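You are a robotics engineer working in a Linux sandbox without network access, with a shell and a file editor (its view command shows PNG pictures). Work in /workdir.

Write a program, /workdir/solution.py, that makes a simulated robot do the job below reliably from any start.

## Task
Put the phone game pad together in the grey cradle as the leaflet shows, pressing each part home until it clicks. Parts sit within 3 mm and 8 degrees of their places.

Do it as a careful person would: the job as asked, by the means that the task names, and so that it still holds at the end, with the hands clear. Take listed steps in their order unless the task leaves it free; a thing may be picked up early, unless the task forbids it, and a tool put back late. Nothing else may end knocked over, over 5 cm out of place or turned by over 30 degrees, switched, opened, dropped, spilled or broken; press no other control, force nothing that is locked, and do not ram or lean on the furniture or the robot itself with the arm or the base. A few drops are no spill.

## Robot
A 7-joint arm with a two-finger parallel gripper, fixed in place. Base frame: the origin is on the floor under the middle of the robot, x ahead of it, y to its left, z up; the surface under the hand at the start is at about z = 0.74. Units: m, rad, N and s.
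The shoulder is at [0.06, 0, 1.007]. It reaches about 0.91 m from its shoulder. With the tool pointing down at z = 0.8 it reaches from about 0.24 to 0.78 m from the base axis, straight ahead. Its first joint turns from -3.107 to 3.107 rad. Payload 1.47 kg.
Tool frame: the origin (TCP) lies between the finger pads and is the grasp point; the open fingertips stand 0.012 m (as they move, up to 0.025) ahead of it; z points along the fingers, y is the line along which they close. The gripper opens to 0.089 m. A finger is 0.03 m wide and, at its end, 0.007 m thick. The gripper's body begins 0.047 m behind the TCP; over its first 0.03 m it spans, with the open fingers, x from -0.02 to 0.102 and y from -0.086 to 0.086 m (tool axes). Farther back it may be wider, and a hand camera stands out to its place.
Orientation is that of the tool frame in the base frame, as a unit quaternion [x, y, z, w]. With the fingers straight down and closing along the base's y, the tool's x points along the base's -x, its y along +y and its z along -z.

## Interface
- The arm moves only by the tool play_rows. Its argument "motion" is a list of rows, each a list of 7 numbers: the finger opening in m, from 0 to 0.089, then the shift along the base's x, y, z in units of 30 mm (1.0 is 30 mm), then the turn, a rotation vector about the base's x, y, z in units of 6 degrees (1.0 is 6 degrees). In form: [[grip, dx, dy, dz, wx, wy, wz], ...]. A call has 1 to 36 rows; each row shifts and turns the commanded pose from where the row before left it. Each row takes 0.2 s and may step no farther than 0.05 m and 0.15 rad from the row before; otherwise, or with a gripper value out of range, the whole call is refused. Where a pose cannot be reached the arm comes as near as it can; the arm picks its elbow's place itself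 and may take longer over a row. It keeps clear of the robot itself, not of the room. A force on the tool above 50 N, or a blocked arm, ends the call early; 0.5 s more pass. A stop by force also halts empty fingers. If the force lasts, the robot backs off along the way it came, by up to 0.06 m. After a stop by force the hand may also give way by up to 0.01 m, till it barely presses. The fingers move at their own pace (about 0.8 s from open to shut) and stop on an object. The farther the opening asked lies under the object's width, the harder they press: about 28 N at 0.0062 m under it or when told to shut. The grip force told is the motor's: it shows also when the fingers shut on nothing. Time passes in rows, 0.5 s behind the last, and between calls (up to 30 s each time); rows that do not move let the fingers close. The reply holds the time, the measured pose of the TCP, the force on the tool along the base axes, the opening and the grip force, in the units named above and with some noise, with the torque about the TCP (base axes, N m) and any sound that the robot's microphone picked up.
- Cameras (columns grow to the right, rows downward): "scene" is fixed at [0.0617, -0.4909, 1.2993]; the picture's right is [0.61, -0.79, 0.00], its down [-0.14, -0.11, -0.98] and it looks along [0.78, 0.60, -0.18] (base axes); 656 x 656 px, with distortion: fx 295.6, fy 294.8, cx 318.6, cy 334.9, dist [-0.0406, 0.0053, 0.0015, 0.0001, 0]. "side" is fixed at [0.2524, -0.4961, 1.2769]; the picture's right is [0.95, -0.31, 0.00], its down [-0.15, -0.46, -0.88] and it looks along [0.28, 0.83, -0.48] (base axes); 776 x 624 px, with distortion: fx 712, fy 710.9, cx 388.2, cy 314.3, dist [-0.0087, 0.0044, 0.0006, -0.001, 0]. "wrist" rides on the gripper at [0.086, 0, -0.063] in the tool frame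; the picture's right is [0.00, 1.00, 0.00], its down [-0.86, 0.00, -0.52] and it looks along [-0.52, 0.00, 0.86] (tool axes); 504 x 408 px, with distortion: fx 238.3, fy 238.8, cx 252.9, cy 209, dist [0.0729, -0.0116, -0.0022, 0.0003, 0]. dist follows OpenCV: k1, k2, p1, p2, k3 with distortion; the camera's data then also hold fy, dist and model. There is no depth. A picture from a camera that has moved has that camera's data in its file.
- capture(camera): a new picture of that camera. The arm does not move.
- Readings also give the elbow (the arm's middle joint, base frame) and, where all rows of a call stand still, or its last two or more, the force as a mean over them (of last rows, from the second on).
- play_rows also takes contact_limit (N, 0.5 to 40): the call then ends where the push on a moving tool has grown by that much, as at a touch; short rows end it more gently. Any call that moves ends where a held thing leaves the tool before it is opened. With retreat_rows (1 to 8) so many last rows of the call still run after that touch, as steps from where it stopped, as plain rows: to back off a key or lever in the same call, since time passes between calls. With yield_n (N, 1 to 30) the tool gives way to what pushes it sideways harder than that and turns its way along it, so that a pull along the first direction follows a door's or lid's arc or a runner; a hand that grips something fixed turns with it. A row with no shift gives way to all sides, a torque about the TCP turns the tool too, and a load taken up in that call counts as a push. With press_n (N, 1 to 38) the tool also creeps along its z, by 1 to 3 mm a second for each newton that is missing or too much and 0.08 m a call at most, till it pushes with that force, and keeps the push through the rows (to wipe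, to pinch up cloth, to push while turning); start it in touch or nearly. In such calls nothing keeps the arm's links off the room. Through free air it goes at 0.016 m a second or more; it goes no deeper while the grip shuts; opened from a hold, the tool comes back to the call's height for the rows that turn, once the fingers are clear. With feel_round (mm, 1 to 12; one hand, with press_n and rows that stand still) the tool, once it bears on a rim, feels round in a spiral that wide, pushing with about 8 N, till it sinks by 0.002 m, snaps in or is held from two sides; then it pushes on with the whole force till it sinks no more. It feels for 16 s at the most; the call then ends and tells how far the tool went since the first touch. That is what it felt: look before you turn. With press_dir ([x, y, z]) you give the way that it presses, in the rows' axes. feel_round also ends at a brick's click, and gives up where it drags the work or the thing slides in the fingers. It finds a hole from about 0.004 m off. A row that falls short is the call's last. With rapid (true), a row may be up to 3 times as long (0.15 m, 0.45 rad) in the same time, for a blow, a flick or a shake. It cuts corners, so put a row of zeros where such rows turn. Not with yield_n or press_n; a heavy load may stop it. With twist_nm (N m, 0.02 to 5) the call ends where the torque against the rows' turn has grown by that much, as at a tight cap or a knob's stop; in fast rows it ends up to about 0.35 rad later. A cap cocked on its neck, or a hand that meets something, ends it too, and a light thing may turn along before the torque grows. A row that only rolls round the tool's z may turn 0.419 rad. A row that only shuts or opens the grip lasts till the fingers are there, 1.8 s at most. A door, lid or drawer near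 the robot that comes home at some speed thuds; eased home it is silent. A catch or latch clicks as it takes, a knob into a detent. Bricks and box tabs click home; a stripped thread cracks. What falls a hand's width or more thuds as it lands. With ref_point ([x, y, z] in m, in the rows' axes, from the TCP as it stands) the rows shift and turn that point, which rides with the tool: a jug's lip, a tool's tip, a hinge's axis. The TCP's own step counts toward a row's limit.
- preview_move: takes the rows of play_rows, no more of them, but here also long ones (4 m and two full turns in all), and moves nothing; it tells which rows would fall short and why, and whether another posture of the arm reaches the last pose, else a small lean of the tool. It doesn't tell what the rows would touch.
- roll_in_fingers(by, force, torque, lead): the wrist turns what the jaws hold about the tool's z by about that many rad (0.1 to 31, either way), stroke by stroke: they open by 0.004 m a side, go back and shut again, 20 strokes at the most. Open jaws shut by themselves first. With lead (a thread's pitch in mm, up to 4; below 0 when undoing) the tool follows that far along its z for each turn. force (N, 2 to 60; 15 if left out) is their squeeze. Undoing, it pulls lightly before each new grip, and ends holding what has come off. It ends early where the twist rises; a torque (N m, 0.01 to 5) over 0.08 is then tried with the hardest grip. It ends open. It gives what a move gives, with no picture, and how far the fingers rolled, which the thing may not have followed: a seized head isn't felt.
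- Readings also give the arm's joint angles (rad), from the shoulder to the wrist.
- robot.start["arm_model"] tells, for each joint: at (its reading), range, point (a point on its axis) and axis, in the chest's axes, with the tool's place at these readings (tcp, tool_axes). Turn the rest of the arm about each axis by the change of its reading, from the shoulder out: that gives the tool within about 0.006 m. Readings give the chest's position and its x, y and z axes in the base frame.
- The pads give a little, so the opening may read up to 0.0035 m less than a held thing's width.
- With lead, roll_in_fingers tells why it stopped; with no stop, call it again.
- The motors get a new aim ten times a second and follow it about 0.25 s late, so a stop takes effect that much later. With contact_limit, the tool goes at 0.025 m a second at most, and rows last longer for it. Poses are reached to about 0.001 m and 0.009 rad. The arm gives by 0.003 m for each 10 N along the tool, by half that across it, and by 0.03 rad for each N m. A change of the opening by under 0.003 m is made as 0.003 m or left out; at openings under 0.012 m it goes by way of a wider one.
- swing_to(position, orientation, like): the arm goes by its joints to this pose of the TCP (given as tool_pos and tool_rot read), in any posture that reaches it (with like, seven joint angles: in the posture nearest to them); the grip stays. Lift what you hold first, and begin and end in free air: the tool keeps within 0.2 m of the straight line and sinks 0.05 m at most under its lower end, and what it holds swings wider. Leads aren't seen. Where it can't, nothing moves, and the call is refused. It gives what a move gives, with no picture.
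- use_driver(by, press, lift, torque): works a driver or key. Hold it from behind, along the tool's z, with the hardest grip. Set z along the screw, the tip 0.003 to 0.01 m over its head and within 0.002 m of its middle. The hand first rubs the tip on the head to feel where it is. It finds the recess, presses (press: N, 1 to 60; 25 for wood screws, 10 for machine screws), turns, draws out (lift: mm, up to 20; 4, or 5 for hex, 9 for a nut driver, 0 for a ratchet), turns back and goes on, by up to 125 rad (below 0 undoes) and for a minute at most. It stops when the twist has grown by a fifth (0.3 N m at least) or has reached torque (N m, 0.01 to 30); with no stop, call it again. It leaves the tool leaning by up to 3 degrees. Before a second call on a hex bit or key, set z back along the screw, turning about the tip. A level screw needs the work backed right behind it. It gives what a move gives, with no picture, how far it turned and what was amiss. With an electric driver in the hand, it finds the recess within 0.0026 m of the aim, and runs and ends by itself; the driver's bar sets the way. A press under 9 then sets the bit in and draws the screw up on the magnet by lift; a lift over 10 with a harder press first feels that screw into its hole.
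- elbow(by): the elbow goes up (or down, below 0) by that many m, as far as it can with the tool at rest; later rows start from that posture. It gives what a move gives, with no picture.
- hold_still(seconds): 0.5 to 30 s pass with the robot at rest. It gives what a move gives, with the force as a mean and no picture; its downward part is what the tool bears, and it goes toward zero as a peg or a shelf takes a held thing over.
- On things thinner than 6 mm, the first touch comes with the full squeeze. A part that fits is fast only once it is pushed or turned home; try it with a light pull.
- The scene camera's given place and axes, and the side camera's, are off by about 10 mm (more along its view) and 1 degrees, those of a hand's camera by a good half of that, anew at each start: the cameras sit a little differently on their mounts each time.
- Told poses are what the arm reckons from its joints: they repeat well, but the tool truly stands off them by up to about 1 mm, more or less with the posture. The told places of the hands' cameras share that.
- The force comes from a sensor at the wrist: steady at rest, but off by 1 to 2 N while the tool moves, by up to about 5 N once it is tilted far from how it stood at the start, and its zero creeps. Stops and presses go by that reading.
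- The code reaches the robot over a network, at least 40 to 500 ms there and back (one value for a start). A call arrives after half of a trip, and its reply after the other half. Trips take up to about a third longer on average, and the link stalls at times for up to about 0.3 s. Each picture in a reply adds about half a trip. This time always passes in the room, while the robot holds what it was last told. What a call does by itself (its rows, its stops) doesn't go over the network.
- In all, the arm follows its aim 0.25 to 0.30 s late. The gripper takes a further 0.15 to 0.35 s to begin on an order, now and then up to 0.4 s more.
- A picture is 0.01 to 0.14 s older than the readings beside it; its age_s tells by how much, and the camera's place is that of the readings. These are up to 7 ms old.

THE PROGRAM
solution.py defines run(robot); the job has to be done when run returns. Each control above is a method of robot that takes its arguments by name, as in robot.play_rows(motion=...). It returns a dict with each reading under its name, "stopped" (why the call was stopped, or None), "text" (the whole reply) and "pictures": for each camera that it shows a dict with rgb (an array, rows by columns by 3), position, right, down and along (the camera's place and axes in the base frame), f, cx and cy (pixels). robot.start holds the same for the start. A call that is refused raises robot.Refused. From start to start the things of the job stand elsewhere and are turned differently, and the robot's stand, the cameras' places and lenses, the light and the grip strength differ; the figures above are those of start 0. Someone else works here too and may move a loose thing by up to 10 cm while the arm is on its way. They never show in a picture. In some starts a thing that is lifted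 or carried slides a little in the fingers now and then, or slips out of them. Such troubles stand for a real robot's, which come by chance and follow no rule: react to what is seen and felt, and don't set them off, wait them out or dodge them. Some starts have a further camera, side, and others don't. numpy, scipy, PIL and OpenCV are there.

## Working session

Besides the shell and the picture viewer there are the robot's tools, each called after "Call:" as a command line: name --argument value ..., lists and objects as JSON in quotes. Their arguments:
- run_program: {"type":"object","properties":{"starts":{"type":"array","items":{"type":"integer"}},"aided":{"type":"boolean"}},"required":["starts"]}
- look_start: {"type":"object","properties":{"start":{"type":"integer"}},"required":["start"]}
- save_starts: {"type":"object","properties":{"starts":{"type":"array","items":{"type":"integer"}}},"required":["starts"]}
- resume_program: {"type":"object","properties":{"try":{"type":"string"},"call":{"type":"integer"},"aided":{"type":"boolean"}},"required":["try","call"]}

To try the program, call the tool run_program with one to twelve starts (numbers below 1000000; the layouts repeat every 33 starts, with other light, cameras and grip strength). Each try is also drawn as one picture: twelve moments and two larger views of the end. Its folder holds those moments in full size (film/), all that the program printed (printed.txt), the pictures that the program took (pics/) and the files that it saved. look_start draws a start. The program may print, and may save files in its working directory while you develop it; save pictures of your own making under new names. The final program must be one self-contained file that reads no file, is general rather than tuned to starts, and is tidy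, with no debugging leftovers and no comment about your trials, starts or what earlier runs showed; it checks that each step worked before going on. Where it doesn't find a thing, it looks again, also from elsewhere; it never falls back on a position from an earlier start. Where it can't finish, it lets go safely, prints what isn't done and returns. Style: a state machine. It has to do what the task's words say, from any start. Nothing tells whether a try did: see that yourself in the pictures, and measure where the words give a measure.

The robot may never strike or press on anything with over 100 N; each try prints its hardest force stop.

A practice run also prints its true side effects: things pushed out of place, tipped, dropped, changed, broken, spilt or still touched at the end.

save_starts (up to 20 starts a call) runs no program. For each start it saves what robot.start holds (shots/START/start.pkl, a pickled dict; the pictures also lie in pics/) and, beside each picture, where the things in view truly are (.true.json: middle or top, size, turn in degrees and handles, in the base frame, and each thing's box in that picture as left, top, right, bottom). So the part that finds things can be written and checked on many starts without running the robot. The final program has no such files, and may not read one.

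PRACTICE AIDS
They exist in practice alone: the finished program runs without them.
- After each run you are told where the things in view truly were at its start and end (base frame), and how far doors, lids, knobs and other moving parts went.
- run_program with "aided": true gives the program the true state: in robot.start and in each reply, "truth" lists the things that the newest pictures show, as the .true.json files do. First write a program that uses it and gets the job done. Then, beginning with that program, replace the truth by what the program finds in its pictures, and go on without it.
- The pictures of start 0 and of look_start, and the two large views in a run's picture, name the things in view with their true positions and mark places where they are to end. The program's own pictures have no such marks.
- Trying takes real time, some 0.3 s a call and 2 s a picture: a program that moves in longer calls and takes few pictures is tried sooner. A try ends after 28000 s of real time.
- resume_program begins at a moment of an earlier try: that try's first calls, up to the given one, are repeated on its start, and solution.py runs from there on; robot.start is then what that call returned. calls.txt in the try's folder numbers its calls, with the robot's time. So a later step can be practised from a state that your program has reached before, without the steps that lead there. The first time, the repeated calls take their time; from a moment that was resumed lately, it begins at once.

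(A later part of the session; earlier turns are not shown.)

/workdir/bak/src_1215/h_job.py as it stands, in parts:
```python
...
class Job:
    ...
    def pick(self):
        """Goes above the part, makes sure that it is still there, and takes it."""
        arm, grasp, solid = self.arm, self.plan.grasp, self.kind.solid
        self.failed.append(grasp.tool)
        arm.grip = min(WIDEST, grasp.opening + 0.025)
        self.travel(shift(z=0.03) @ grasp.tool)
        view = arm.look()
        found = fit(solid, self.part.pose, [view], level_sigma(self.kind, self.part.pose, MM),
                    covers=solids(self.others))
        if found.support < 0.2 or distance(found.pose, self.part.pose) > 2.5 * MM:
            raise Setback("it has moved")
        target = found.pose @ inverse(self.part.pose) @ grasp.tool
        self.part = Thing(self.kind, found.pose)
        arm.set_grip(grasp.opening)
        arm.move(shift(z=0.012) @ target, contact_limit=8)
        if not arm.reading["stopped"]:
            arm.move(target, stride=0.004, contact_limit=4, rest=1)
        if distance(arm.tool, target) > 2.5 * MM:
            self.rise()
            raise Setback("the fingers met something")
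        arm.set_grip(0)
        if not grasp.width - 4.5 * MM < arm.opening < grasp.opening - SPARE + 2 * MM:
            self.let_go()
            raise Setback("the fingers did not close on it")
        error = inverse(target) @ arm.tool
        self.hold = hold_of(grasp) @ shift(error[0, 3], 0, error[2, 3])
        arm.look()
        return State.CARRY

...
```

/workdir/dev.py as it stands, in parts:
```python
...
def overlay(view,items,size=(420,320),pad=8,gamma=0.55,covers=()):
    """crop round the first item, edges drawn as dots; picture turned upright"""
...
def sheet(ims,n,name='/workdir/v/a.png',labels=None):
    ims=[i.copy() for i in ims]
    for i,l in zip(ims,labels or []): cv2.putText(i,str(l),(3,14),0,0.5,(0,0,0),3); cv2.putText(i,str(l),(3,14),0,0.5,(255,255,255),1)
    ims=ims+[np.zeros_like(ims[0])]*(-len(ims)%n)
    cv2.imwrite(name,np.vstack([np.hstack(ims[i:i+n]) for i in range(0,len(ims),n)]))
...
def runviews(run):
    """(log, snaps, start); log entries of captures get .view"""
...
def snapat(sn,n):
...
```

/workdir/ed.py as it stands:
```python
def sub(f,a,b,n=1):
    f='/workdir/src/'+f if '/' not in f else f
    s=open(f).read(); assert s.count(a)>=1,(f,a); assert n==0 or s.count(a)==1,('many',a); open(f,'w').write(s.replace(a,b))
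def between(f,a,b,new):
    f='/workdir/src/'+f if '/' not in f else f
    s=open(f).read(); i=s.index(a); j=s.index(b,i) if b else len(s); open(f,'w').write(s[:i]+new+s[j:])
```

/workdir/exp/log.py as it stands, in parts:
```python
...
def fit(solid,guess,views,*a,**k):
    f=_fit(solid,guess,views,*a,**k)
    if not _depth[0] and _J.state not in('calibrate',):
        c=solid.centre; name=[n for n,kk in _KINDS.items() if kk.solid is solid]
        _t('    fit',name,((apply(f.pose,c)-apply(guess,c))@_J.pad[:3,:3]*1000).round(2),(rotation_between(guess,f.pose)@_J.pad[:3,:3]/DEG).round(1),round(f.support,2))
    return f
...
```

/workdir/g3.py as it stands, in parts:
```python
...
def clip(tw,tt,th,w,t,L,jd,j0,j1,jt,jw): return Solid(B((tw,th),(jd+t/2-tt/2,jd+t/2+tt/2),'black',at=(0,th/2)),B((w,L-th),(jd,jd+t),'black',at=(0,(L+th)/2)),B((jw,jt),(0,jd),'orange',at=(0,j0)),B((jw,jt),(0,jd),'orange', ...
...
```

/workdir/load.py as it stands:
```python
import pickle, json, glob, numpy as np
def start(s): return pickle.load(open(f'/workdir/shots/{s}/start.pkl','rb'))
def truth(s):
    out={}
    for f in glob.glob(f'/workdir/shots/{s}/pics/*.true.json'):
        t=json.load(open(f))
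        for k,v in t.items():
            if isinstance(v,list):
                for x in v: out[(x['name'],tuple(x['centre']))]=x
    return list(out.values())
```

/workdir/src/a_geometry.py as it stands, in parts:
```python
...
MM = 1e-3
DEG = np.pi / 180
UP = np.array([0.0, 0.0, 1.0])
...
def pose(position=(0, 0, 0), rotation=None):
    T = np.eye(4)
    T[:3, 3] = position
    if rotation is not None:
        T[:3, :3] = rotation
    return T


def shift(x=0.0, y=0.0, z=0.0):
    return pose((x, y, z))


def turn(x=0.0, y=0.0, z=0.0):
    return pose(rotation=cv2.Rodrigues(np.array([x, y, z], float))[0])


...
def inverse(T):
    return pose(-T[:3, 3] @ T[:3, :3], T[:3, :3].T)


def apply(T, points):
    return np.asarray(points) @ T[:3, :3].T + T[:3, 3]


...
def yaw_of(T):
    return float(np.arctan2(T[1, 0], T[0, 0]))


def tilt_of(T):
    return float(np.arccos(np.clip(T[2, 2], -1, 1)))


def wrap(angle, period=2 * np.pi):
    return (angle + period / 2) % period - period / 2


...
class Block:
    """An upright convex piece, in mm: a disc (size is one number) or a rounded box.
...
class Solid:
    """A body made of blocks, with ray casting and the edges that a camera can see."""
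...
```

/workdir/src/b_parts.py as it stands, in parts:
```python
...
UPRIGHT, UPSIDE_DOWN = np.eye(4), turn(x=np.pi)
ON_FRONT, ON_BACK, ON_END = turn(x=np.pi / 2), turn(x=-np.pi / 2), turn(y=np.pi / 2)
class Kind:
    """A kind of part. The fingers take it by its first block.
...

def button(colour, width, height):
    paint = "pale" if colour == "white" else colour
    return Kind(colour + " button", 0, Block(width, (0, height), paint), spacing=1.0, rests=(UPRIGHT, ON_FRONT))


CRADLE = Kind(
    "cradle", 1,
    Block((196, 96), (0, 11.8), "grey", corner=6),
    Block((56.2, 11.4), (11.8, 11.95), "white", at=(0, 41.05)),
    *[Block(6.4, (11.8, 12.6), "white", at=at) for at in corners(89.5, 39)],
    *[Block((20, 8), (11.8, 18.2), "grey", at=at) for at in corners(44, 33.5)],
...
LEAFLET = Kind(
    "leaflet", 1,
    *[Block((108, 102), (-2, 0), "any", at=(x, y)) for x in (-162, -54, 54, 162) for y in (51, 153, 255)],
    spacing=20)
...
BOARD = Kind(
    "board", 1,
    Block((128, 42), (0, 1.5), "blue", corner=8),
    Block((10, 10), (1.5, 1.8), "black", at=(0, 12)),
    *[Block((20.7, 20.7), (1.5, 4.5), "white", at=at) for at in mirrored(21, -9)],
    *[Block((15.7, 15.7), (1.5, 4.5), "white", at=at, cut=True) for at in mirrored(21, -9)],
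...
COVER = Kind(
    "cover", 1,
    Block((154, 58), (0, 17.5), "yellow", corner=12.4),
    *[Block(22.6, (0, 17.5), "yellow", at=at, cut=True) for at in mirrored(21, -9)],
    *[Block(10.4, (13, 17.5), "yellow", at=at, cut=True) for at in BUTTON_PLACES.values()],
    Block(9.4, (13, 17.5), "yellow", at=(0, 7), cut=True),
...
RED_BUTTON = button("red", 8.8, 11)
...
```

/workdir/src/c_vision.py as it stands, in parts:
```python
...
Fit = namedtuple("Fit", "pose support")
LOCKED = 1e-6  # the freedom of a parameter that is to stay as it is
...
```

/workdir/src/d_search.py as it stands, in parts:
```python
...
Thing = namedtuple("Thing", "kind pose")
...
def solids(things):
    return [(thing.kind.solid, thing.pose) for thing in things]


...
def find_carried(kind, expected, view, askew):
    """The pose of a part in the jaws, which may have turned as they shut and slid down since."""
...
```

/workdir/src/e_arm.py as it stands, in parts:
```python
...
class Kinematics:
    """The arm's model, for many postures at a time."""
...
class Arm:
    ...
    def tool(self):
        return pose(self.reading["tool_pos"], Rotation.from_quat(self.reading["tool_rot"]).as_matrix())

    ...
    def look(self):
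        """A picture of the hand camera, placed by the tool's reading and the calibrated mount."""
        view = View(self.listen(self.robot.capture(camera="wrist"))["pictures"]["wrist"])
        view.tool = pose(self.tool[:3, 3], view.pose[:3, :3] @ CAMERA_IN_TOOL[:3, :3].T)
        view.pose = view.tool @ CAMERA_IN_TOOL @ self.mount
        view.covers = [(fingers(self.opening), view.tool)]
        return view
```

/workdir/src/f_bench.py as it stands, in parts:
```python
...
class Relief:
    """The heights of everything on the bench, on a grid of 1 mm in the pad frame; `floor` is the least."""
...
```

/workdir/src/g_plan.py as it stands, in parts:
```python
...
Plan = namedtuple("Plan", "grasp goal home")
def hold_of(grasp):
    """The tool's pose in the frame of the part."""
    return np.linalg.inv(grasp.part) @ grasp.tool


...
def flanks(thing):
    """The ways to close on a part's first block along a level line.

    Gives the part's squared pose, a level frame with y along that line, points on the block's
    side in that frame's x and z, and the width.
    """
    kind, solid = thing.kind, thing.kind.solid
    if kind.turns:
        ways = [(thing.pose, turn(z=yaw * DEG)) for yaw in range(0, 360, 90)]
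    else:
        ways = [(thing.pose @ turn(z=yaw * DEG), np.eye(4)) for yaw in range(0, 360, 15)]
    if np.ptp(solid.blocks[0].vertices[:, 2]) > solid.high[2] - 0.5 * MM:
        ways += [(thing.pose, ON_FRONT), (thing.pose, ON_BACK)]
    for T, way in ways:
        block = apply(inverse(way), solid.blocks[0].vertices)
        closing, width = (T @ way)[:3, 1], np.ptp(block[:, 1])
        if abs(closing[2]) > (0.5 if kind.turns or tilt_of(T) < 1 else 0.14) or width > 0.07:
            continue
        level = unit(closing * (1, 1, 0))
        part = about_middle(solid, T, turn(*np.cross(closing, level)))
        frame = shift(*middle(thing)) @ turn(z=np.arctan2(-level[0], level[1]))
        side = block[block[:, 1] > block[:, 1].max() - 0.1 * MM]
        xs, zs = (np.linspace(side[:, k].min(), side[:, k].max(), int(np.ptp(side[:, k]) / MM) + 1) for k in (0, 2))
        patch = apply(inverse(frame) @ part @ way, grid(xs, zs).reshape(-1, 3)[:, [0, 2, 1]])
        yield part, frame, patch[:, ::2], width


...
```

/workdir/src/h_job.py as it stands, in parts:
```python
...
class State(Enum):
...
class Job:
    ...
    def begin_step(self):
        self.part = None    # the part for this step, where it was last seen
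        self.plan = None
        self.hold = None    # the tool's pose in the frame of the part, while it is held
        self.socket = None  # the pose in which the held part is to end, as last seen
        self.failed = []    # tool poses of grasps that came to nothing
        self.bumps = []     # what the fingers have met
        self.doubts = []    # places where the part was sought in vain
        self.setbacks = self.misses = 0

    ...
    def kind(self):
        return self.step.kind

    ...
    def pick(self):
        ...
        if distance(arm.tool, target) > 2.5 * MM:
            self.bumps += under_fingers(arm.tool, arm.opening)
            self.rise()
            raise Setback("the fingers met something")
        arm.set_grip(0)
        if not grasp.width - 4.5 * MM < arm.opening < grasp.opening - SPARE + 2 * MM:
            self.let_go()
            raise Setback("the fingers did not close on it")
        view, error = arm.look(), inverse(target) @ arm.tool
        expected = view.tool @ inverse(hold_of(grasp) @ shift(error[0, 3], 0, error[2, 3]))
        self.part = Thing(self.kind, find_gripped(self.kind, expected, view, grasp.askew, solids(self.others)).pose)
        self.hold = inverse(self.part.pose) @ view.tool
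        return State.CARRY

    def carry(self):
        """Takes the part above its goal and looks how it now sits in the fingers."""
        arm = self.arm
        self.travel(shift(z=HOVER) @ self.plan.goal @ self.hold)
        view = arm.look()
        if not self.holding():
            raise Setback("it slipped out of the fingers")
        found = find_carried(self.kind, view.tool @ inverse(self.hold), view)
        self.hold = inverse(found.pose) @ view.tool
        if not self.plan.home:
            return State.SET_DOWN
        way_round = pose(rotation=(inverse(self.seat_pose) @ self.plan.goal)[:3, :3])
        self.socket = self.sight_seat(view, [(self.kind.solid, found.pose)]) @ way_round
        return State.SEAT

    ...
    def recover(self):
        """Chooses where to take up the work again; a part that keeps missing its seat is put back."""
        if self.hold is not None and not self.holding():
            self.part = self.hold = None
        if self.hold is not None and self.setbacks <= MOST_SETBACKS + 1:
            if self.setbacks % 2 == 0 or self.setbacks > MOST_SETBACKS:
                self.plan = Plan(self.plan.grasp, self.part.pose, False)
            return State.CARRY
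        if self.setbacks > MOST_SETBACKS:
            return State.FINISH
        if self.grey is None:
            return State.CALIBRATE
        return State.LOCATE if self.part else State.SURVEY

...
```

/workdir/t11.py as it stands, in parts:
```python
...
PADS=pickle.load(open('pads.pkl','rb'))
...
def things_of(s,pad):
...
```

View /workdir/v/a.png

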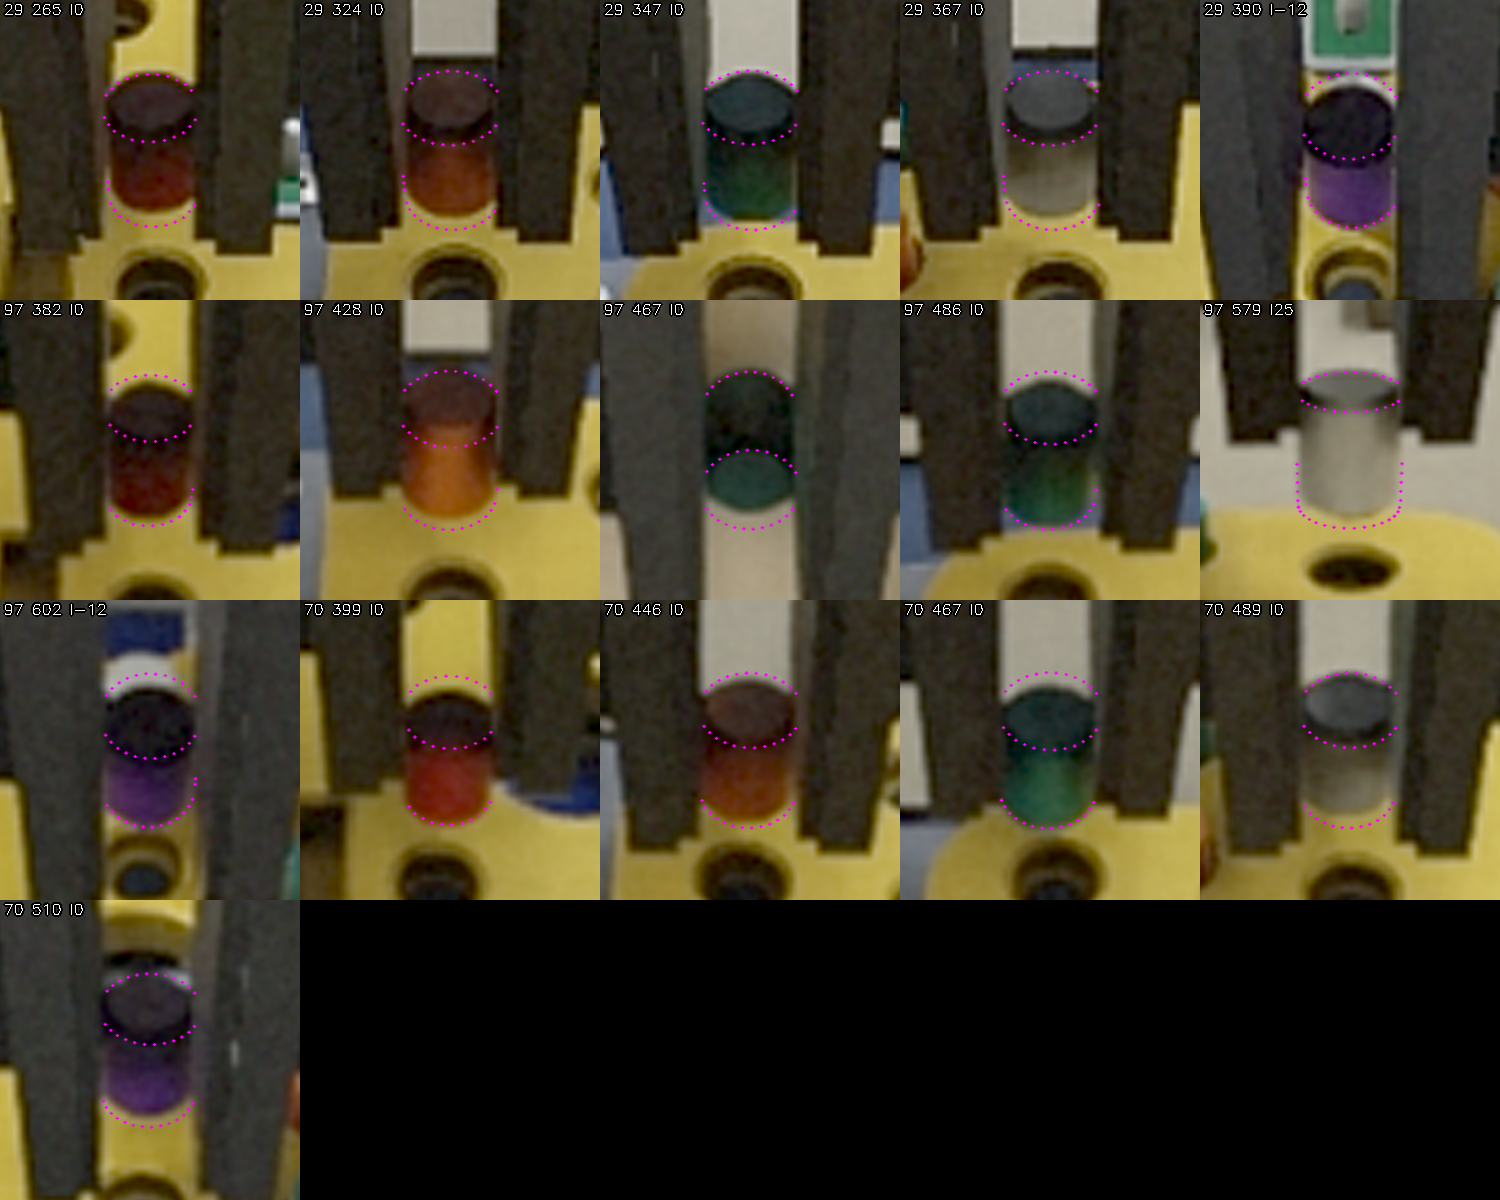

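```bash
cd /workdir && cat > t25.py <<'E'
exec(open('data.py').read())
log,sn,st=runviews('020_start82')
for t in st['truth']: print(t['name'],{k:v for k,v in t.items() if k in('size','centre','top','middle','tilt')})
ims=[]
for name in ['020_start82','020_start70']:
  log,sn,st=runviews(name)
  for i,x in enumerate(sn[:-1]):
    if x[1]!='pick': continue
    J=snapat(sn[:i+1],x[0]); k=J.kind
    if 'button' not in k.name: continue
    V=[e['view'] for e in log if 'view' in e and e['n']<=sn[i+1][0]]
    V=[v for v in V if v.n<=x[0]][-2:]
    for v in V: ims.append(overlay(v,[(k.solid,J.part.pose)],size=(300,300),pad=10))
sheet(ims[:20],5)
E
OMP_NUM_THREADS=1 python t25.py
```

```text
pad shell {'centre': [0.713, 0.034, 0.754], 'size': [0.154, 0.058, 0.02], 'tilt': 0}
pouch cell {'centre': [0.526, -0.234, 0.756], 'size': [0.05, 0.032, 0.008], 'tilt': 0}
rumble motor {'centre': [0.617, -0.005, 0.745], 'size': [0.014, 0.024, 0.011], 'tilt': 0}
rumble motor {'centre': [0.328, -0.217, 0.745], 'size': [0.014, 0.024, 0.011], 'tilt': 0}
pad circuit board {'centre': [0.715, 0.209, 0.754], 'size': [0.128, 0.042, 0.005], 'tilt': 0}
stick module {'centre': [0.623, 0.105, 0.748], 'size': [0.015, 0.015, 0.017], 'tilt': 0}
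stick module {'centre': [0.398, -0.047, 0.748], 'size': [0.015, 0.015, 0.017], 'tilt': 0}
pad cover {'centre': [0.71, -0.154, 0.753], 'size': [0.154, 0.058, 0.018], 'tilt': 0}
steering key {'centre': [0.37, 0.185, 0.746], 'size': [0.024, 0.024, 0.013], 'tilt': 0}
red button {'centre': [0.476, -0.365, 0.745], 'size': [0.009, 0.009, 0.011], 'tilt': 0}
orange button {'centre': [0.541, 0.413, 0.746], 'size': [0.01, 0.01, 0.012], 'tilt': 0}
teal button {'centre': [0.475, 0.153, 0.745], 'size': [0.01, 0.01, 0.012], 'tilt': 90}
purple button {'centre': [0.456, -0.063, 0.746], 'size': [0.01, 0.01, 0.012], 'tilt': 0}
white button {'centre': [0.51, 0.369, 0.746], 'size': [0.01, 0.01, 0.012], 'tilt': 0}
thumb cap {'centre': [0.484, 0.036, 0.749], 'size': [0.02, 0.019, 0.019], 'tilt': 0}
thumb cap {'centre': [0.437, 0.276, 0.749], 'size': [0.02, 0.019, 0.019], 'tilt': 0}
```

View /workdir/v/a.png

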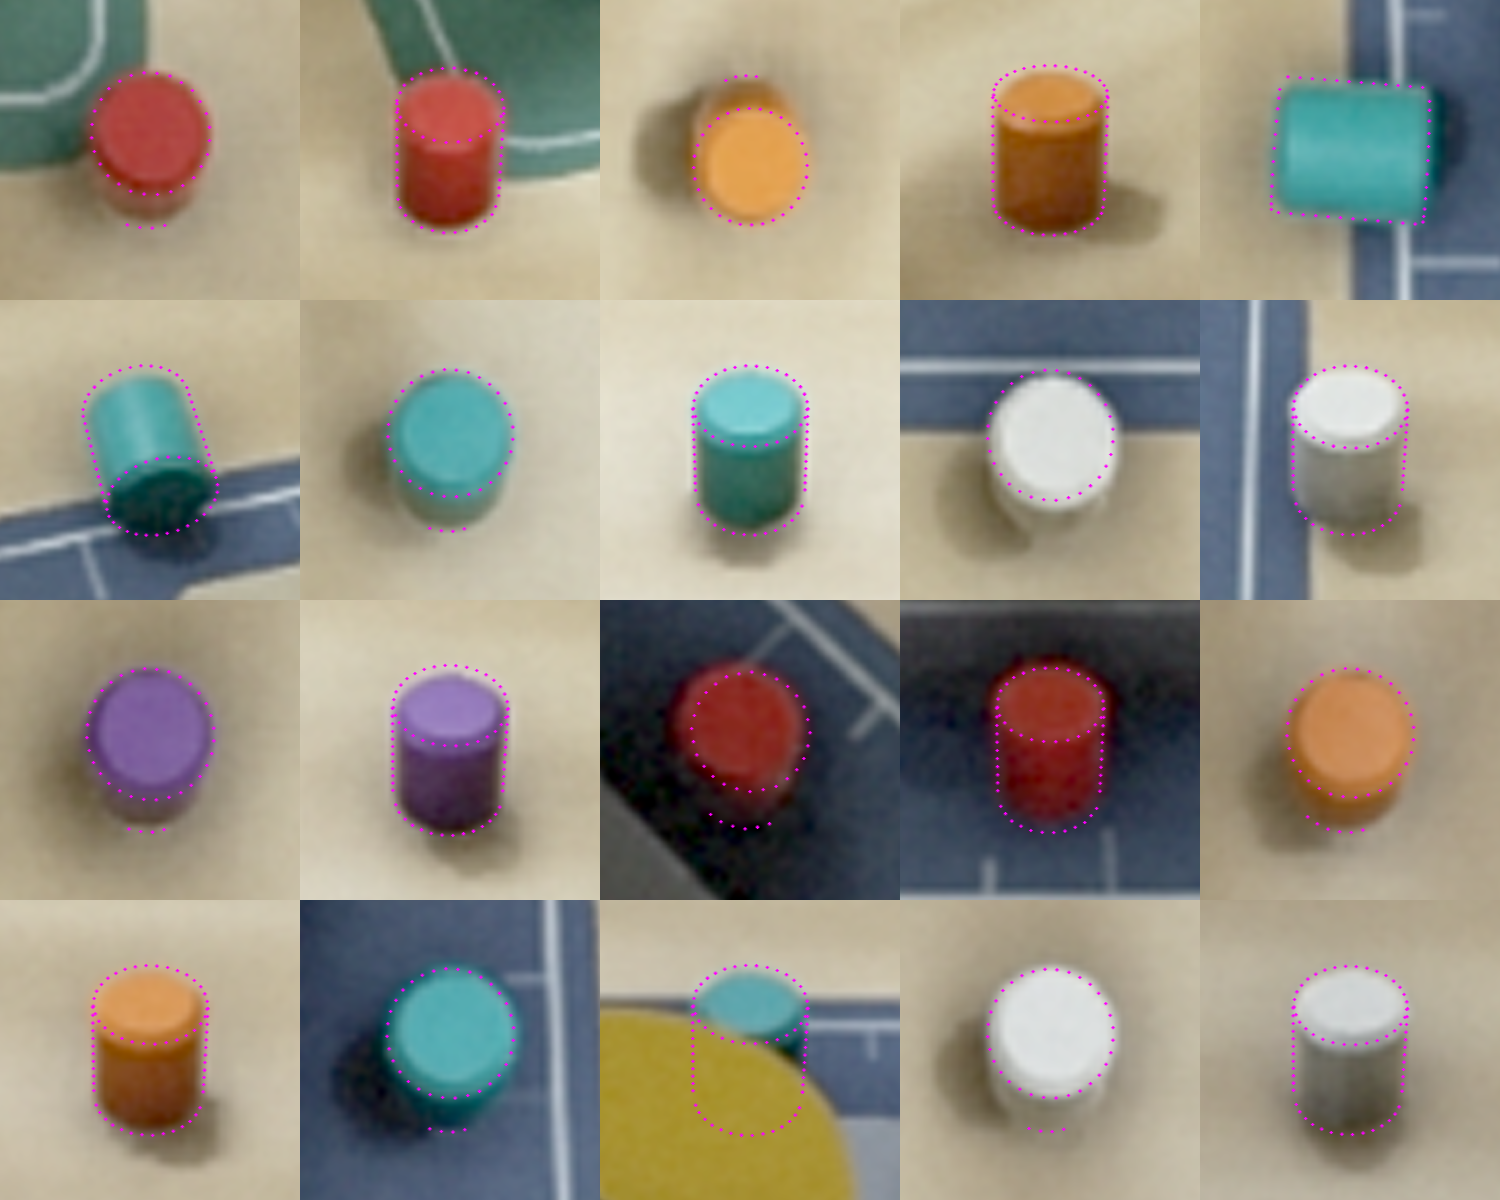

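```bash
cd /workdir && cat > t26.py <<'E'
exec(open('data.py').read())
cases=[]
for name in ['020_start82','020_start70','020_start67','020_start73','020_start72','020_start75','017_start29']:
  log,sn,st=runviews(name)
  for i,x in enumerate(sn[:-3]):
    if x[1]!='pick' or sn[i+1][1]!='carry': continue
    J=snapat(sn[:i+1],x[0]); k=J.kind
    if 'button' not in k.name or tilt_of(J.part.pose)>0.01: continue
    V=[e['view'] for e in log if 'view' in e]
    close=[v for v in V if v.n<=x[0]][-2:]; pre=[v for v in V if x[0]<v.n<=sn[i+1][0]][0]
    hov=[v for v in V if sn[i+1][0]<v.n<=sn[i+2][0]]
    if not hov: continue
    J2=snapat(sn[:i+2],sn[i+1][0])
    cases.append((k,J.part.pose,close,pre,hov[-1],J2.hold,J2.part.pose,solids(J.others)))
  del log
print(len(cases))
def variants(w,h,p):
    yield 'sharp',Solid(Block(w,(0,h),p),spacing=1)
    for d in (0.4,0.7): yield f'short{d}',Solid(Block(w,(d,h-d),p),spacing=1)
    yield f'shorttop',Solid(Block(w,(0,h-0.8),p),spacing=1)
    for c in (0.5,0.8): yield f'bevel{c}',Solid(Block(w,(c,h-c),p),Block(w-2*c,(0,c),p,top=w),Block(w,(h-c,h),p,top=w-2*c),spacing=1)
R={}
for k,T,close,pre,hov,hold,Tp,cov in cases:
    w,h=(8.8,11) if k is RED_BUTTON else (10,11.6)
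    for n,S in variants(w,h,k.solid.paints[0]):
        sig=[MM,MM]+[LOCKED]*4
        a=fit(S,T,close,sig,covers=cov); b=fit(S,a.pose,[pre],sig,covers=cov)
        e=hov.tool@inverse(hold)@inverse(Tp)@b.pose; c=fit(S,e,[hov],sig)
        Fp=pre.tool[:3,:3]; F=hov.tool[:3,:3]
        R.setdefault(n,[]).append([a.support,b.support,c.support,*((b.pose-a.pose)[:3,3]@Fp*1000)[:2],*((c.pose-e)[:3,3]@F*1000)[:2]])
for n,r in R.items(): r=np.array(r); print(n.ljust(9),r.mean(0).round(2),r[:,3:].std(0).round(2))
E
OMP_NUM_THREADS=1 python t26.py
```

```text
32
sharp     [ 0.72  0.68  0.48 -0.01  0.18 -0.22 -0.04] [0.62 0.37 0.48 0.32]
short0.4  [ 0.82  0.78  0.6  -0.06  0.18 -0.21  0.07] [0.58 0.34 0.76 0.32]
short0.7  [ 0.84  0.81  0.7  -0.19  0.19 -0.25  0.09] [0.59 0.35 0.82 0.36]
shorttop  [ 0.82  0.79  0.64 -0.33  0.21 -0.56  0.05] [0.63 0.39 0.86 0.34]
bevel0.5  [ 0.76  0.77  0.72 -0.05  0.17 -0.26  0.12] [0.53 0.37 0.83 0.36]
bevel0.8  [ 0.78  0.81  0.76 -0.18  0.17 -0.22  0.06] [0.5  0.36 0.94 0.37]
```

```bash
cd /workdir && cat > t26.py <<'E'
exec(open('data.py').read())
cases=[]
for name in ['020_start82','020_start70','020_start67','020_start73','020_start72','020_start75','020_start97','017_start29','018_start43']:
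  log,sn,st=runviews(name)
  for i,x in enumerate(sn[:-3]):
    if x[1]!='carry' or sn[i+1][1]!='seat' or sn[i+2][1]!='advance': continue
    J=snapat(sn[:i+1],x[0]); k=J.kind
    if 'button' not in k.name: continue
    V=[e['view'] for e in log if 'view' in e]
    hov=[v for v in V if sn[i][0]<v.n<=sn[i+1][0]]
    if not hov: continue
    J2=snapat(sn[:i+2],sn[i+1][0])
    r=[e for e in log if sn[i+1][0]<e['n']<=sn[i+2][0] and e['args'].get('press_n')][-1]['reply']
    end=pose(r['tool_pos'],Rotation.from_quat(r['tool_rot']).as_matrix())
    cases.append((name[-2:],k,hov[-1],J.hold,J2.socket,end))
  del log
print(len(cases))
def variants(w,h,p):
    yield 'none',None
    yield 'sharp',Solid(Block(w,(0,h),p),spacing=1)
    for d in (0.7,): yield f'short{d}',Solid(Block(w,(d,h-d),p),spacing=1)
    for c in (0.6,0.8,1.0): yield f'bevel{c}',Solid(Block(w,(c,h-c),p),Block(w-2*c,(0,c),p,top=w),Block(w,(h-c,h),p,top=w-2*c),spacing=1)
R={}
for run,k,hov,hold,socket,end in cases:
    w,h=(8.8,11) if k is RED_BUTTON else (10,11.6)
    for n,S in variants(w,h,k.solid.paints[0]):
        sig=[MM,MM]+[LOCKED]*4
        e=hov.tool@inverse(hold); c=fit(S,e,[hov],sig) if S else Fit(e,0)
        target=socket@inverse(c.pose)@hov.tool
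        F=np.c_[np.cross(hov.tool[:3,1],UP),hov.tool[:3,1],UP]
        R.setdefault(n,[]).append([int(run),c.support,*((end-target)[:3,3]@F*1000)])
for n,r in R.items():
    r=np.array(r); print(n.ljust(9),r.mean(0)[1:].round(2),r[:,2:].std(0).round(2),{int(a):r[r[:,0]==a,2].round(1).tolist() for a in set(r[:,0])} if n in('none','sharp','bevel0.8') else '')
E
OMP_NUM_THREADS=1 python t26.py
```

```text
39
none      [ 0.    0.03 -0.2   0.02] [0.63 0.36 0.29] {97: [-0.7, 1.0, -0.9, 0.7], 67: [-0.4, -1.1, 1.1, -0.2, -0.2], 70: [0.7, 0.4, 0.9, -0.2, -0.8], 72: [0.4, 0.7, 1.5, -0.1], 73: [0.0, -0.3, -0.0, 0.8], 75: [0.9, -0.5], 43: [-0.3, -0.4, 0.1, -0.9, -0.5], 82: [-0.4, 0.7, 0.1, -0.4, -0.0], 29: [-0.4, -0.7, 0.1, -0.3, 0.8]}
sharp     [ 0.47  0.18 -0.21  0.02] [0.59 0.55 0.29] {97: [0.1, 0.5, -0.1, 0.2], 67: [-0.8, -0.8, 0.6, -0.3, 0.7], 70: [0.6, 0.5, 0.7, -0.1, 0.6], 72: [-0.1, 1.3, 1.9, -0.2], 73: [0.6, -0.3, 0.4, 0.8], 75: [0.6, 0.9], 43: [-0.2, -0.6, -0.2, -0.5, -0.9], 82: [-0.3, 0.5, 0.5, -0.4, 0.1], 29: [0.1, 0.3, -0.0, -0.1, 0.6]}
short0.7  [ 0.71  0.32 -0.14  0.02] [0.47 0.35 0.29] 
bevel0.6  [ 0.74  0.33 -0.15  0.02] [0.47 0.38 0.29] 
bevel0.8  [ 0.76  0.34 -0.15  0.02] [0.47 0.34 0.29] {97: [-0.8, 0.6, 0.4, 0.3], 67: [0.0, 0.1, -0.0, 0.6, 1.3], 70: [-0.1, 0.5, 0.0, 0.7, -0.1], 72: [0.7, 0.3, 1.0, 0.5], 73: [-0.4, 0.2, 1.1, -0.1], 75: [1.0, 0.2], 43: [0.7, 0.3, 0.8, 0.2, 0.1], 82: [-0.2, 1.2, -0.1, 0.5, -0.7], 29: [0.7, 0.4, 0.5, 0.7, 0.2]}
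bevel1.0  [ 0.76  0.35 -0.16  0.02] [0.48 0.35 0.29] 
```

```bash
cd /workdir && python - <<'E'
from ed import *
sub('b_parts.py','''def button(colour, width, height):
    paint = "pale" if colour == "white" else colour
    return Kind(colour + " button", 0, Block(width, (0, height), paint), spacing=1.0, rests=(UPRIGHT, ON_FRONT))
''','''def button(colour, width, height, bevel=0.8):
    paint = "pale" if colour == "white" else colour
    return Kind(colour + " button", 0,
                Block(width, (bevel, height - bevel), paint),
                Block(width - 2 * bevel, (0, bevel), paint, top=width),
                Block(width, (height - bevel, height), paint, top=width - 2 * bevel),
                spacing=1.0, rests=(UPRIGHT, ON_FRONT))
''')
sub('g_plan.py','''    if np.ptp(solid.blocks[0].vertices[:, 2]) > solid.high[2] - 0.5 * MM:''','''    if kind.turns and np.ptp(solid.blocks[0].vertices[:, 2]) > solid.high[2] - 0.5 * MM:''')
sub('g_plan.py','''(0.5 if kind.turns or tilt_of(T) < 1 else 0.14)''','''(0.5 if kind.turns or tilt_of(T) < 1 else 0.14)''')
E
grep -n "np.arange(high\[1\] - 3.5" src/g_plan.py; OMP_NUM_THREADS=1 python t23.py
```

```text
32:                   np.arange(high[1] - 3.5 * MM, low[1] - 6 * MM, -steps[1]))[..., :2].reshape(-1, 2)
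017_start29 27/34 110moto 0.82 [0.8 0.1 0. ] r0|265red 0.86 [1. -0.1 0. ] r0|S2:red [-2. -0.1 2. ]|S5:red [-1. -0. 1.]|324ora 0.51 [1. 0.1 0. ] r0|S2:ora [-1.8 -0.2 2. ]|S5:ora [-1.1 -0.1 1.2]|367whi 0.77 [0.9 0.3 0. ] r0|S2:whi [-1.9 -0.1 2. ]|417cap 0.53 [0.9 -0.1 0. ] r-0|S2:cap [-2. -0.2 2. ]|S5:clip [-0.5 -0.2 0.4]
018_start43 26/34 S2:moto [-0.9 0.3 2. ]|S2:modu [-1.3 0.1 2. ]|283red 0.75 [1. 0.2 0. ] r-0|S2:red [-1.8 0.3 2. ]|S2:ora [-1.8 0.1 2. ]|S2:tea [-1.8 -0.1 2. ]|370whi 0.62 [1. 0.1 0. ] r0|S2:whi [-1.8 0.2 2. ]|S2:pur [-1.7 -0.  2. ]|S2:cap [-1.  0.3 2. ]
020_start68 2/2 72shel 0.40 [-0.7 0.1 -4.8] r-0
020_start71 14/16 S2:moto [-0.8 0.1 2. ]|S2:cell [-1.6 0.1 2. ]
020_start73 27/32 S2:moto [0.5 -0.1 2. ]|195moto 0.75 [1.2 0.2 0. ] r-0|S2:moto [-1.2 -0.1 0.5]|S5:moto [-1.2 -0.1 0.5]|252boar* 0.75 [-0.9 -0.3 0. ] r-0|464whi 0.52 [1.1 0.1 0. ] r0|S2:whi [-2. 0. 2.]|S5:whi [-1.1 0.  1.1]|484pur 0.62 [-0.9 0.2 -0. ] r-0
020_start82 30/36 145cell 0.96 [0.8 0. 0. ] r-0|S2:cell [-1.7 0.3 2. ]|371tea 0.85 [0.9 0.2 -0. ] r-0|S2:tea [-0.8 -0.1 -2.7]|S5:tea [-0.8 -0.1 -2.7]|416whi 0.84 [0.9 -0.  0. ] r0|S2:whi [-1.7 -0.  2. ]|S2:cap [-1.5 0.2 2. ]|S5:clip [0.3 -0.1 5. ]
020_start97 27/34 112moto 0.79 [0.9 0.1 0. ] r0|134moto 0.39 [-1.1 0.5 -0. ] r-0|S2:moto [0.8 0.2 2. ]|S5:moto [1.1 0.1 1. ]|293cove 0.63 [-0.5 0.  0.6] r3|S2:ora [-1.8 0.2 2. ]|467tea 0.83 [0.9 0. -0. ] r0|S2:tea [0.3 0.1 2. ]|S5:tea [-0.8 -0.1 -3.6]|579whi 0.81 [1.2 -0.  0. ] r-0|S2:whi [-1.2 -0.  0.6]|S5:whi [-1.2 -0.  0.6]
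017_start3 4/4 88moto 0.76 [0. -0.1 -1.6] r0
020_start67 25/34 S2:moto [-1.3 0.  2. ]|S2:moto [-0.8 0.1 2. ]|S2:modu [-1.7 0.  2. ]|271modu 0.73 [-0.9 0.3 -0. ] r0|390ora 0.83 [1.1 -0.1 0. ] r0|S2:ora [-1.7 0.3 2. ]|S5:ora [-1.1 -0.  1.2]|412tea 0.81 [-1.1 -0. -0. ] r0|S2:tea [1.1 -0. -1.2]|S5:tea [1.1 -0. -1.2]|S2:whi [-1.7 -0.  2. ]|459pur 0.82 [-0. -0.  1.6] r0|S2:cap [-1.4 0.1 2. ]
020_start70 28/32 216boar* 0.92 [-0.5 -0.6 0. ] r-0|300cove 0.66 [0.1 0.1 0.4] r2|467tea 0.82 [-0.8 0.1 -0. ] r0|489whi 0.82 [0.9 0.1 0. ] r0|S2:whi [-1.9 -0.  2. ]|S2:pur [-1.5 0.1 2. ]|S2:cap [-0.2 0.1 2. ]|S5:cap [-0.5 -0.1 5. ]
020_start72 21/24 S2:moto [-0.9 0.1 2. ]|209boar* 0.91 [-0.9 -0.8 0. ] r-0|S2:cove [-0.2 0.1 2. ]|335key 0.66 [0. 0.1 0.5] r-0|S2:whi [-1.8 0.  2. ]
020_start75 18/22 S2:cove [0. 0.2 2. ]|S2:ora [-1.7 0.1 2. ]|371tea 0.69 [1.7 -0.1 0. ] r0|S2:tea [-2.1 -0.  2. ]|S5:tea [-1.7 0.  1.6]
020_start87 7/8 S2:moto [-1.  0.1 2. ]
```

```bash
cd /workdir && python - <<'E'
from ed import *
sub('g_plan.py','''    if kind.turns and np.ptp(solid.blocks[0].vertices[:, 2]) > solid.high[2] - 0.5 * MM:''','''    if np.ptp(solid.blocks[0].vertices[:, 2]) > solid.high[2] - 2 * MM:''')
between('h_job.py','''        view, error = arm.look(), inverse(target) @ arm.tool''','''        return State.CARRY

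    def carry''','''        error = inverse(target) @ arm.tool
        self.hold, self.askew = hold_of(grasp) @ shift(error[0, 3], 0, error[2, 3]), grasp.askew
        self.origin = arm.tool
''')
sub('h_job.py','''        found = find_carried(self.kind, view.tool @ inverse(self.hold), view)
        self.hold = inverse(found.pose) @ view.tool
''','''        found = find_carried(self.kind, view.tool @ inverse(self.hold), view, self.askew)
        self.hold, self.askew = inverse(found.pose) @ view.tool, 0
''')
sub('h_job.py','''Plan(self.plan.grasp, self.part.pose, False)''','''Plan(self.plan.grasp, self.origin @ inverse(self.hold), False)''')
sub('h_job.py','''        self.socket = None ''','''        self.askew = 0      # how far the part may have failed to swing round as the jaws shut
        self.origin = None  # the tool's pose where the part was taken
        self.socket = None ''')
E
sed -n 245,300p src/h_job.py; cat t21.py | head -30; cat t11.py
```

```text
    def pick(self):
        """Goes above the part, makes sure that it is still there, and takes it."""
        arm, grasp, solid = self.arm, self.plan.grasp, self.kind.solid
        self.failed.append(grasp.tool)
        arm.grip = min(WIDEST, grasp.opening + 0.025)
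        self.travel(shift(z=0.03) @ grasp.tool)
        view = arm.look()
        found = fit(solid, self.part.pose, [view], level_sigma(self.kind, self.part.pose, MM),
                    covers=solids(self.others))
        if found.support < 0.2 or distance(found.pose, self.part.pose) > 2.5 * MM:
            raise Setback("it has moved")
        target = found.pose @ inverse(self.part.pose) @ grasp.tool
        self.part = Thing(self.kind, found.pose)
        arm.set_grip(grasp.opening)
        arm.move(shift(z=0.012) @ target, contact_limit=8)
        if not arm.reading["stopped"]:
            arm.move(target, stride=0.004, contact_limit=4, rest=1)
        if distance(arm.tool, target) > 2.5 * MM:
            self.bumps += under_fingers(arm.tool, arm.opening)
            self.rise()
            raise Setback("the fingers met something")
        arm.set_grip(0)
        if not grasp.width - 4.5 * MM < arm.opening < grasp.opening - SPARE + 2 * MM:
            self.let_go()
            raise Setback("the fingers did not close on it")
        error = inverse(target) @ arm.tool
        self.hold, self.askew = hold_of(grasp) @ shift(error[0, 3], 0, error[2, 3]), grasp.askew
        self.origin = arm.tool
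        return State.CARRY

    def carry(self):
        """Takes the part above its goal and looks how it now sits in the fingers."""
        arm = self.arm
        self.travel(shift(z=HOVER) @ self.plan.goal @ self.hold)
        view = arm.look()
        if not self.holding():
            raise Setback("it slipped out of the fingers")
        found = find_carried(self.kind, view.tool @ inverse(self.hold), view, self.askew)
        self.hold, self.askew = inverse(found.pose) @ view.tool, 0
        if not self.plan.home:
            return State.SET_DOWN
        way_round = pose(rotation=(inverse(self.seat_pose) @ self.plan.goal)[:3, :3])
        self.socket = self.sight_seat(view, [(self.kind.solid, found.pose)]) @ way_round
        return State.SEAT

    def set_down(self):
        """Lowers the part until it touches the bench and lets it go there."""
        arm = self.arm
        arm.move(shift(z=-0.008) @ self.plan.goal @ self.hold, stride=0.003, contact_limit=2)
        self.part = Thing(self.kind, arm.tool @ inverse(self.hold))
        self.let_go(SPARE)
        return State.LOCATE if self.setbacks <= MOST_SETBACKS else State.FINISH

    def seat(self):
        """Lowers the part into its seat and presses it until it clicks."""
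import os,sys; os.environ['OMP_NUM_THREADS']='1'
exec(open('/workdir/data.py').read())
log,sn,st=runviews('020_start87'); J=snapat(sn,177); K=Kinematics(st); P=Planner(K,J.pad,J.others)
print(K.shoulder, J.part.pose[:3,3], np.linalg.norm(J.part.pose[:3,3]-K.shoulder))
def desc(p):
    if p is None: return '-----'
    g=p.grasp; H=hold_of(g); T2=p.goal@H; tip=apply(H,(0,0,fingertip(g.width)))*1000
    return f"a{g.askew/DEG:.0f} l{g.lean/DEG:.0f} x{tip[0]:.0f}"
rad=unit((J.part.pose[:3,3]-K.shoulder)*(1,1,0)); print('off radial',wrap(yaw_of(J.part.pose)-np.arctan2(rad[1],rad[0]),np.pi)/DEG)
ASKEW=ASKEW[:1]
for pull in (0,0.01,0.02,0.03):
    row=[]
    for yaw in (0,-15,-25,-35,-45,-60):
        T=shift(*-rad*pull)@about_middle(BOARD.solid,J.part.pose,turn(z=yaw*DEG)); th=Thing(BOARD,T)
        b=next(P.picks(th),None)
        row.append(f"{yaw}: {0 if b is None else len(b)} {desc(P.direct(th,J.seat_pose))}")
    print(pull,' | '.join(row))
exec(open('data.py').read())
from load import start,truth
import time,sys
PADS=pickle.load(open('pads.pkl','rb'))
def desc(p):
    if p is None: return '-----'
    g=p.grasp; H=hold_of(g); T2=p.goal@H; tip=apply(H,(0,0,fingertip(g.width)))*1000
    return f"{'' if p.home else 'B '}w{g.width*1000:.0f}{'' if g.opening-g.width<0.0081 else '/%.0f'%(g.opening*1000)} l{g.lean/DEG:.0f}>{np.arctan2(-T2[2,0],-T2[2,2])/DEG:.0f} {str(tip.round().astype(int)).replace('  ',' ')}"
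def things_of(s,pad):
    out=[]
    for t in truth(s):
        k=TRUTHKIND.get(t['name'])
        if k is None: continue
        rest=UPRIGHT if t['tilt']<45 else ON_FRONT
        if any(o.kind is k and np.linalg.norm(middle(o)[:2]-t['centre'][:2])<0.004 for o in out): continue
        out.append(Thing(k,k.resting(rest,(*t['centre'][:2],t['foot_top_z'][0]-0.74+pad[2,3]),t['yaw']*DEG)))
    return out
only=[a for a in sys.argv[1:] if not a.isdigit()]
for s in [int(a) for a in sys.argv[1:] if a.isdigit()]:
    pad=PADS[s]; pad=shift(*pad[:2,3],0.74)@turn(z=yaw_of(pad)); K=Kinematics(start(s))
    things=things_of(s,pad)+[Thing(CRADLE,pad),Thing(LEAFLET,pad@shift(y=0.232)@turn(x=61*DEG))]
    row=[]
    for stp in STEPS:
        th=[t for t in things if t.kind is stp.kind]
        if th and (distance(th[0].pose,pad)>0.08):
            th=th[0]; things=[t for t in things if t is not th]; t0=time.time()
            if not only or stp.kind.name[:5] in only:
                P=Planner(K,pad,things); p=P.direct(th,pad@stp.seat) or P.staged(th,pad@stp.seat)
                row.append(f'{stp.kind.name[:5]} {desc(p)} {time.time()-t0:.0f}s')
        things.append(Thing(stp.kind,pad@stp.seat))
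    print(s,' | '.join(row),flush=True)
```

```bash
cd /workdir && export OMP_NUM_THREADS=1; (python t11.py $(seq 0 16) 'pad c' cover board shell > /tmp/a.txt 2>&1 &) ; python t11.py $(seq 17 32) cover board shell > /tmp/b.txt 2>&1; sleep 15; cat /tmp/a.txt /tmp/b.txt | sed 's/  */ /g'
```

```text
0 shell w58 l0>0 [0 0 2] 2s | board w42/60 l-45>-45 [25 0 6] 1s | cover w58 l0>0 [1 0 8] 3s
1 shell w58 l0>0 [0 0 2] 2s | board w42 l25>25 [18 0 2] 0s | cover w58 l0>0 [-1 0 8] 3s
2 shell w58 l0>0 [0 0 2] 2s | board w42 l0>0 [25 0 -5] 1s | cover w58 l0>0 [-1 0 8] 3s
3 shell w58 l0>0 [0 0 2] 2s | board w42 l0>0 [-2 0 -5] 1s | cover w58 l0>0 [1 0 8] 4s
4 shell w58 l0>0 [0 0 2] 2s | board w42/70 l-33>-33 [19 0 3] 1s | cover w58 l0>0 [1 0 8] 4s
5 shell ----- 5s | board w42 l0>0 [ 2 0 -5] 1s | cover ----- 9s
6 shell w58 l-12>-12 [4 0 4] 3s | board w42/70 l-45>-45 [-11 0 6] 1s | cover w58 l0>0 [-1 0 8] 5s
7 shell w58 l0>0 [0 0 2] 3s | board w42/60 l-25>-25 [-9 0 2] 3s | cover w58 l0>0 [1 0 8] 6s
8 shell w58 l0>0 [0 0 5] 5s | board w42 l33>33 [41 0 3] 1s | cover w58 l0>0 [-1 0 8] 5s
9 shell w58 l-12>-12 [-4 0 4] 2s | board w42 l-57>-57 [46 0 8] 1s | cover w58 l0>0 [1 0 8] 5s
10 shell w58 l0>0 [0 0 2] 3s | board w42 l0>0 [ 2 0 -5] 2s | cover w58 l0>0 [1 0 8] 5s
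11 shell w58 l0>0 [0 0 2] 5s | board w42 l25>25 [27 0 2] 2s | cover w58 l0>0 [1 0 8] 10s
12 shell w58 l0>0 [0 0 2] 5s | board w42 l25>25 [0 0 2] 1s | cover w58 l0>0 [-1 0 8] 6s
13 shell w58 l12>12 [-4 0 4] 6s | board w42/70 l-25>-25 [0 0 2] 2s | cover w58 l0>0 [-1 0 8] 5s
14 shell w58 l0>0 [0 0 2] 4s | board w42 l25>25 [0 0 2] 2s | cover w58 l0>0 [1 0 8] 5s
15 shell w58 l12>12 [16 0 6] 3s | board w42 l25>25 [36 0 2] 1s | cover w58 l0>0 [1 0 8] 4s
16 shell w58 l0>0 [0 0 2] 3s | board w42 l0>0 [ 2 0 -5] 1s | cover w58 l0>0 [1 0 8] 4s
17 shell w58 l0>0 [0 0 2] 2s | board w42 l-12>-12 [44 0 -2] 0s | cover w58 l0>0 [1 0 8] 3s
18 shell w58 l0>0 [0 0 2] 2s | board w42 l0>0 [-2 0 -5] 1s | cover w58 l-12>-12 [-22 0 7] 2s
19 shell w58 l0>0 [0 0 2] 2s | board w42 l0>0 [-2 0 -5] 1s | cover w58 l0>0 [1 0 8] 3s
20 shell w58 l0>0 [0 0 2] 1s | board w42 l0>0 [37 0 -5] 1s | cover w58 l0>0 [-1 0 8] 4s
21 shell w58 l0>0 [0 0 5] 3s | board ----- 2s | cover w58 l-25>-25 [38 0 8] 4s
22 shell w58 l-12>-12 [-4 0 4] 5s | board w42/82 l-25>-25 [-9 0 2] 2s | cover ----- 14s
23 shell w58 l0>0 [0 0 2] 4s | board w42 l0>0 [ 2 0 -5] 2s | cover w58 l0>0 [1 0 8] 6s
24 shell w58 l0>0 [0 0 2] 5s | board w42 l25>25 [9 0 2] 1s | cover w58 l0>0 [1 0 8] 4s
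25 shell w58 l0>0 [0 0 2] 3s | board w42 l-25>-25 [0 0 2] 1s | cover w58 l0>0 [-1 0 8] 4s
26 shell w58 l0>0 [0 0 2] 3s | board w42 l25>25 [27 0 2] 1s | cover w58 l0>0 [1 0 8] 5s
27 shell w58 l0>0 [0 0 2] 3s | board w42 l-33>-33 [37 0 3] 1s | cover w58 l0>0 [-1 0 8] 8s
28 shell w58 l0>0 [0 0 2] 5s | board w42/60 l-33>-33 [10 0 3] 2s | cover w58 l0>0 [1 0 8] 9s
29 shell w58 l0>0 [0 0 2] 6s | board w42 l0>0 [ 2 0 -5] 2s | cover w58 l0>0 [-1 0 8] 6s
30 shell w58 l0>0 [0 0 2] 4s | board w42 l0>0 [-2 0 -5] 2s | cover w58 l0>0 [-1 0 8] 5s
31 shell w58 l0>0 [0 0 2] 3s | board w42 l0>0 [ 2 0 -5] 2s | cover w58 l0>0 [-1 0 8] 4s
32 shell w58 l0>0 [0 0 2] 3s | board w42 l-25>-25 [18 0 2] 1s | cover w58 l0>0 [-1 0 8] 4s
```

```bash
cd /workdir && cat > t27.py <<'E'
exec(open('t11.py').read().split("only=[")[0])
ims=[]
for s in (21,22):
    pad=PADS[s]; pad=shift(*pad[:2,3],0.74)@turn(z=yaw_of(pad)); K=Kinematics(start(s))
    things=things_of(s,pad)+[Thing(CRADLE,pad),Thing(LEAFLET,pad@shift(y=0.232)@turn(x=61*DEG))]
    R=Relief(pad,things); im=cv2.applyColorMap((np.clip(R.near/0.03,0,1)*255).astype(np.uint8),cv2.COLORMAP_VIRIDIS)
    sh=apply(inverse(pad),K.shoulder); c=((sh[:2]-R.CORNER)*1000).astype(int)
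    for r in (700,750,800,850,900): cv2.circle(im,tuple(int(v) for v in c),r,(255,255,255),1)
    ims.append(cv2.resize(im[::-1],None,fx=0.7,fy=0.7,interpolation=cv2.INTER_AREA)); print(s,'shoulder in pad',sh)
    for t in things:
        if t.kind in (BOARD,COVER):
            d=t.pose[:3,3]-K.shoulder; print(t.kind.name,apply(inverse(pad),t.pose[:3,3]),'r',np.linalg.norm(d[:2]),'off radial',wrap(yaw_of(t.pose)-np.arctan2(d[1],d[0]),np.pi)/DEG)
sheet(ims,2)
E
OMP_NUM_THREADS=1 python t27.py; ls shots/22/pics
```

```text
21 shoulder in pad [ 0.2294 -0.6062  0.267 ]
board [-0.1857  0.1493  0.012 ] r 0.862048945329672 off radial 64.4412866133314
cover [0.0278 0.1573 0.004 ] r 0.7896068896254641 off radial 51.43536190759332
22 shoulder in pad [-0.0362 -0.6076  0.267 ]
board [-0.1857  0.1472  0.012 ] r 0.7694618963925374 off radial 81.97506743086144
cover [0.2179 0.1732 0.004 ] r 0.821135195933045 off radial -82.78972711957617
000_scene.json
000_scene.png
000_scene.true.json
000_side.json
000_side.png
000_side.true.json
000_wrist.json
000_wrist.png
000_wrist.true.json
```

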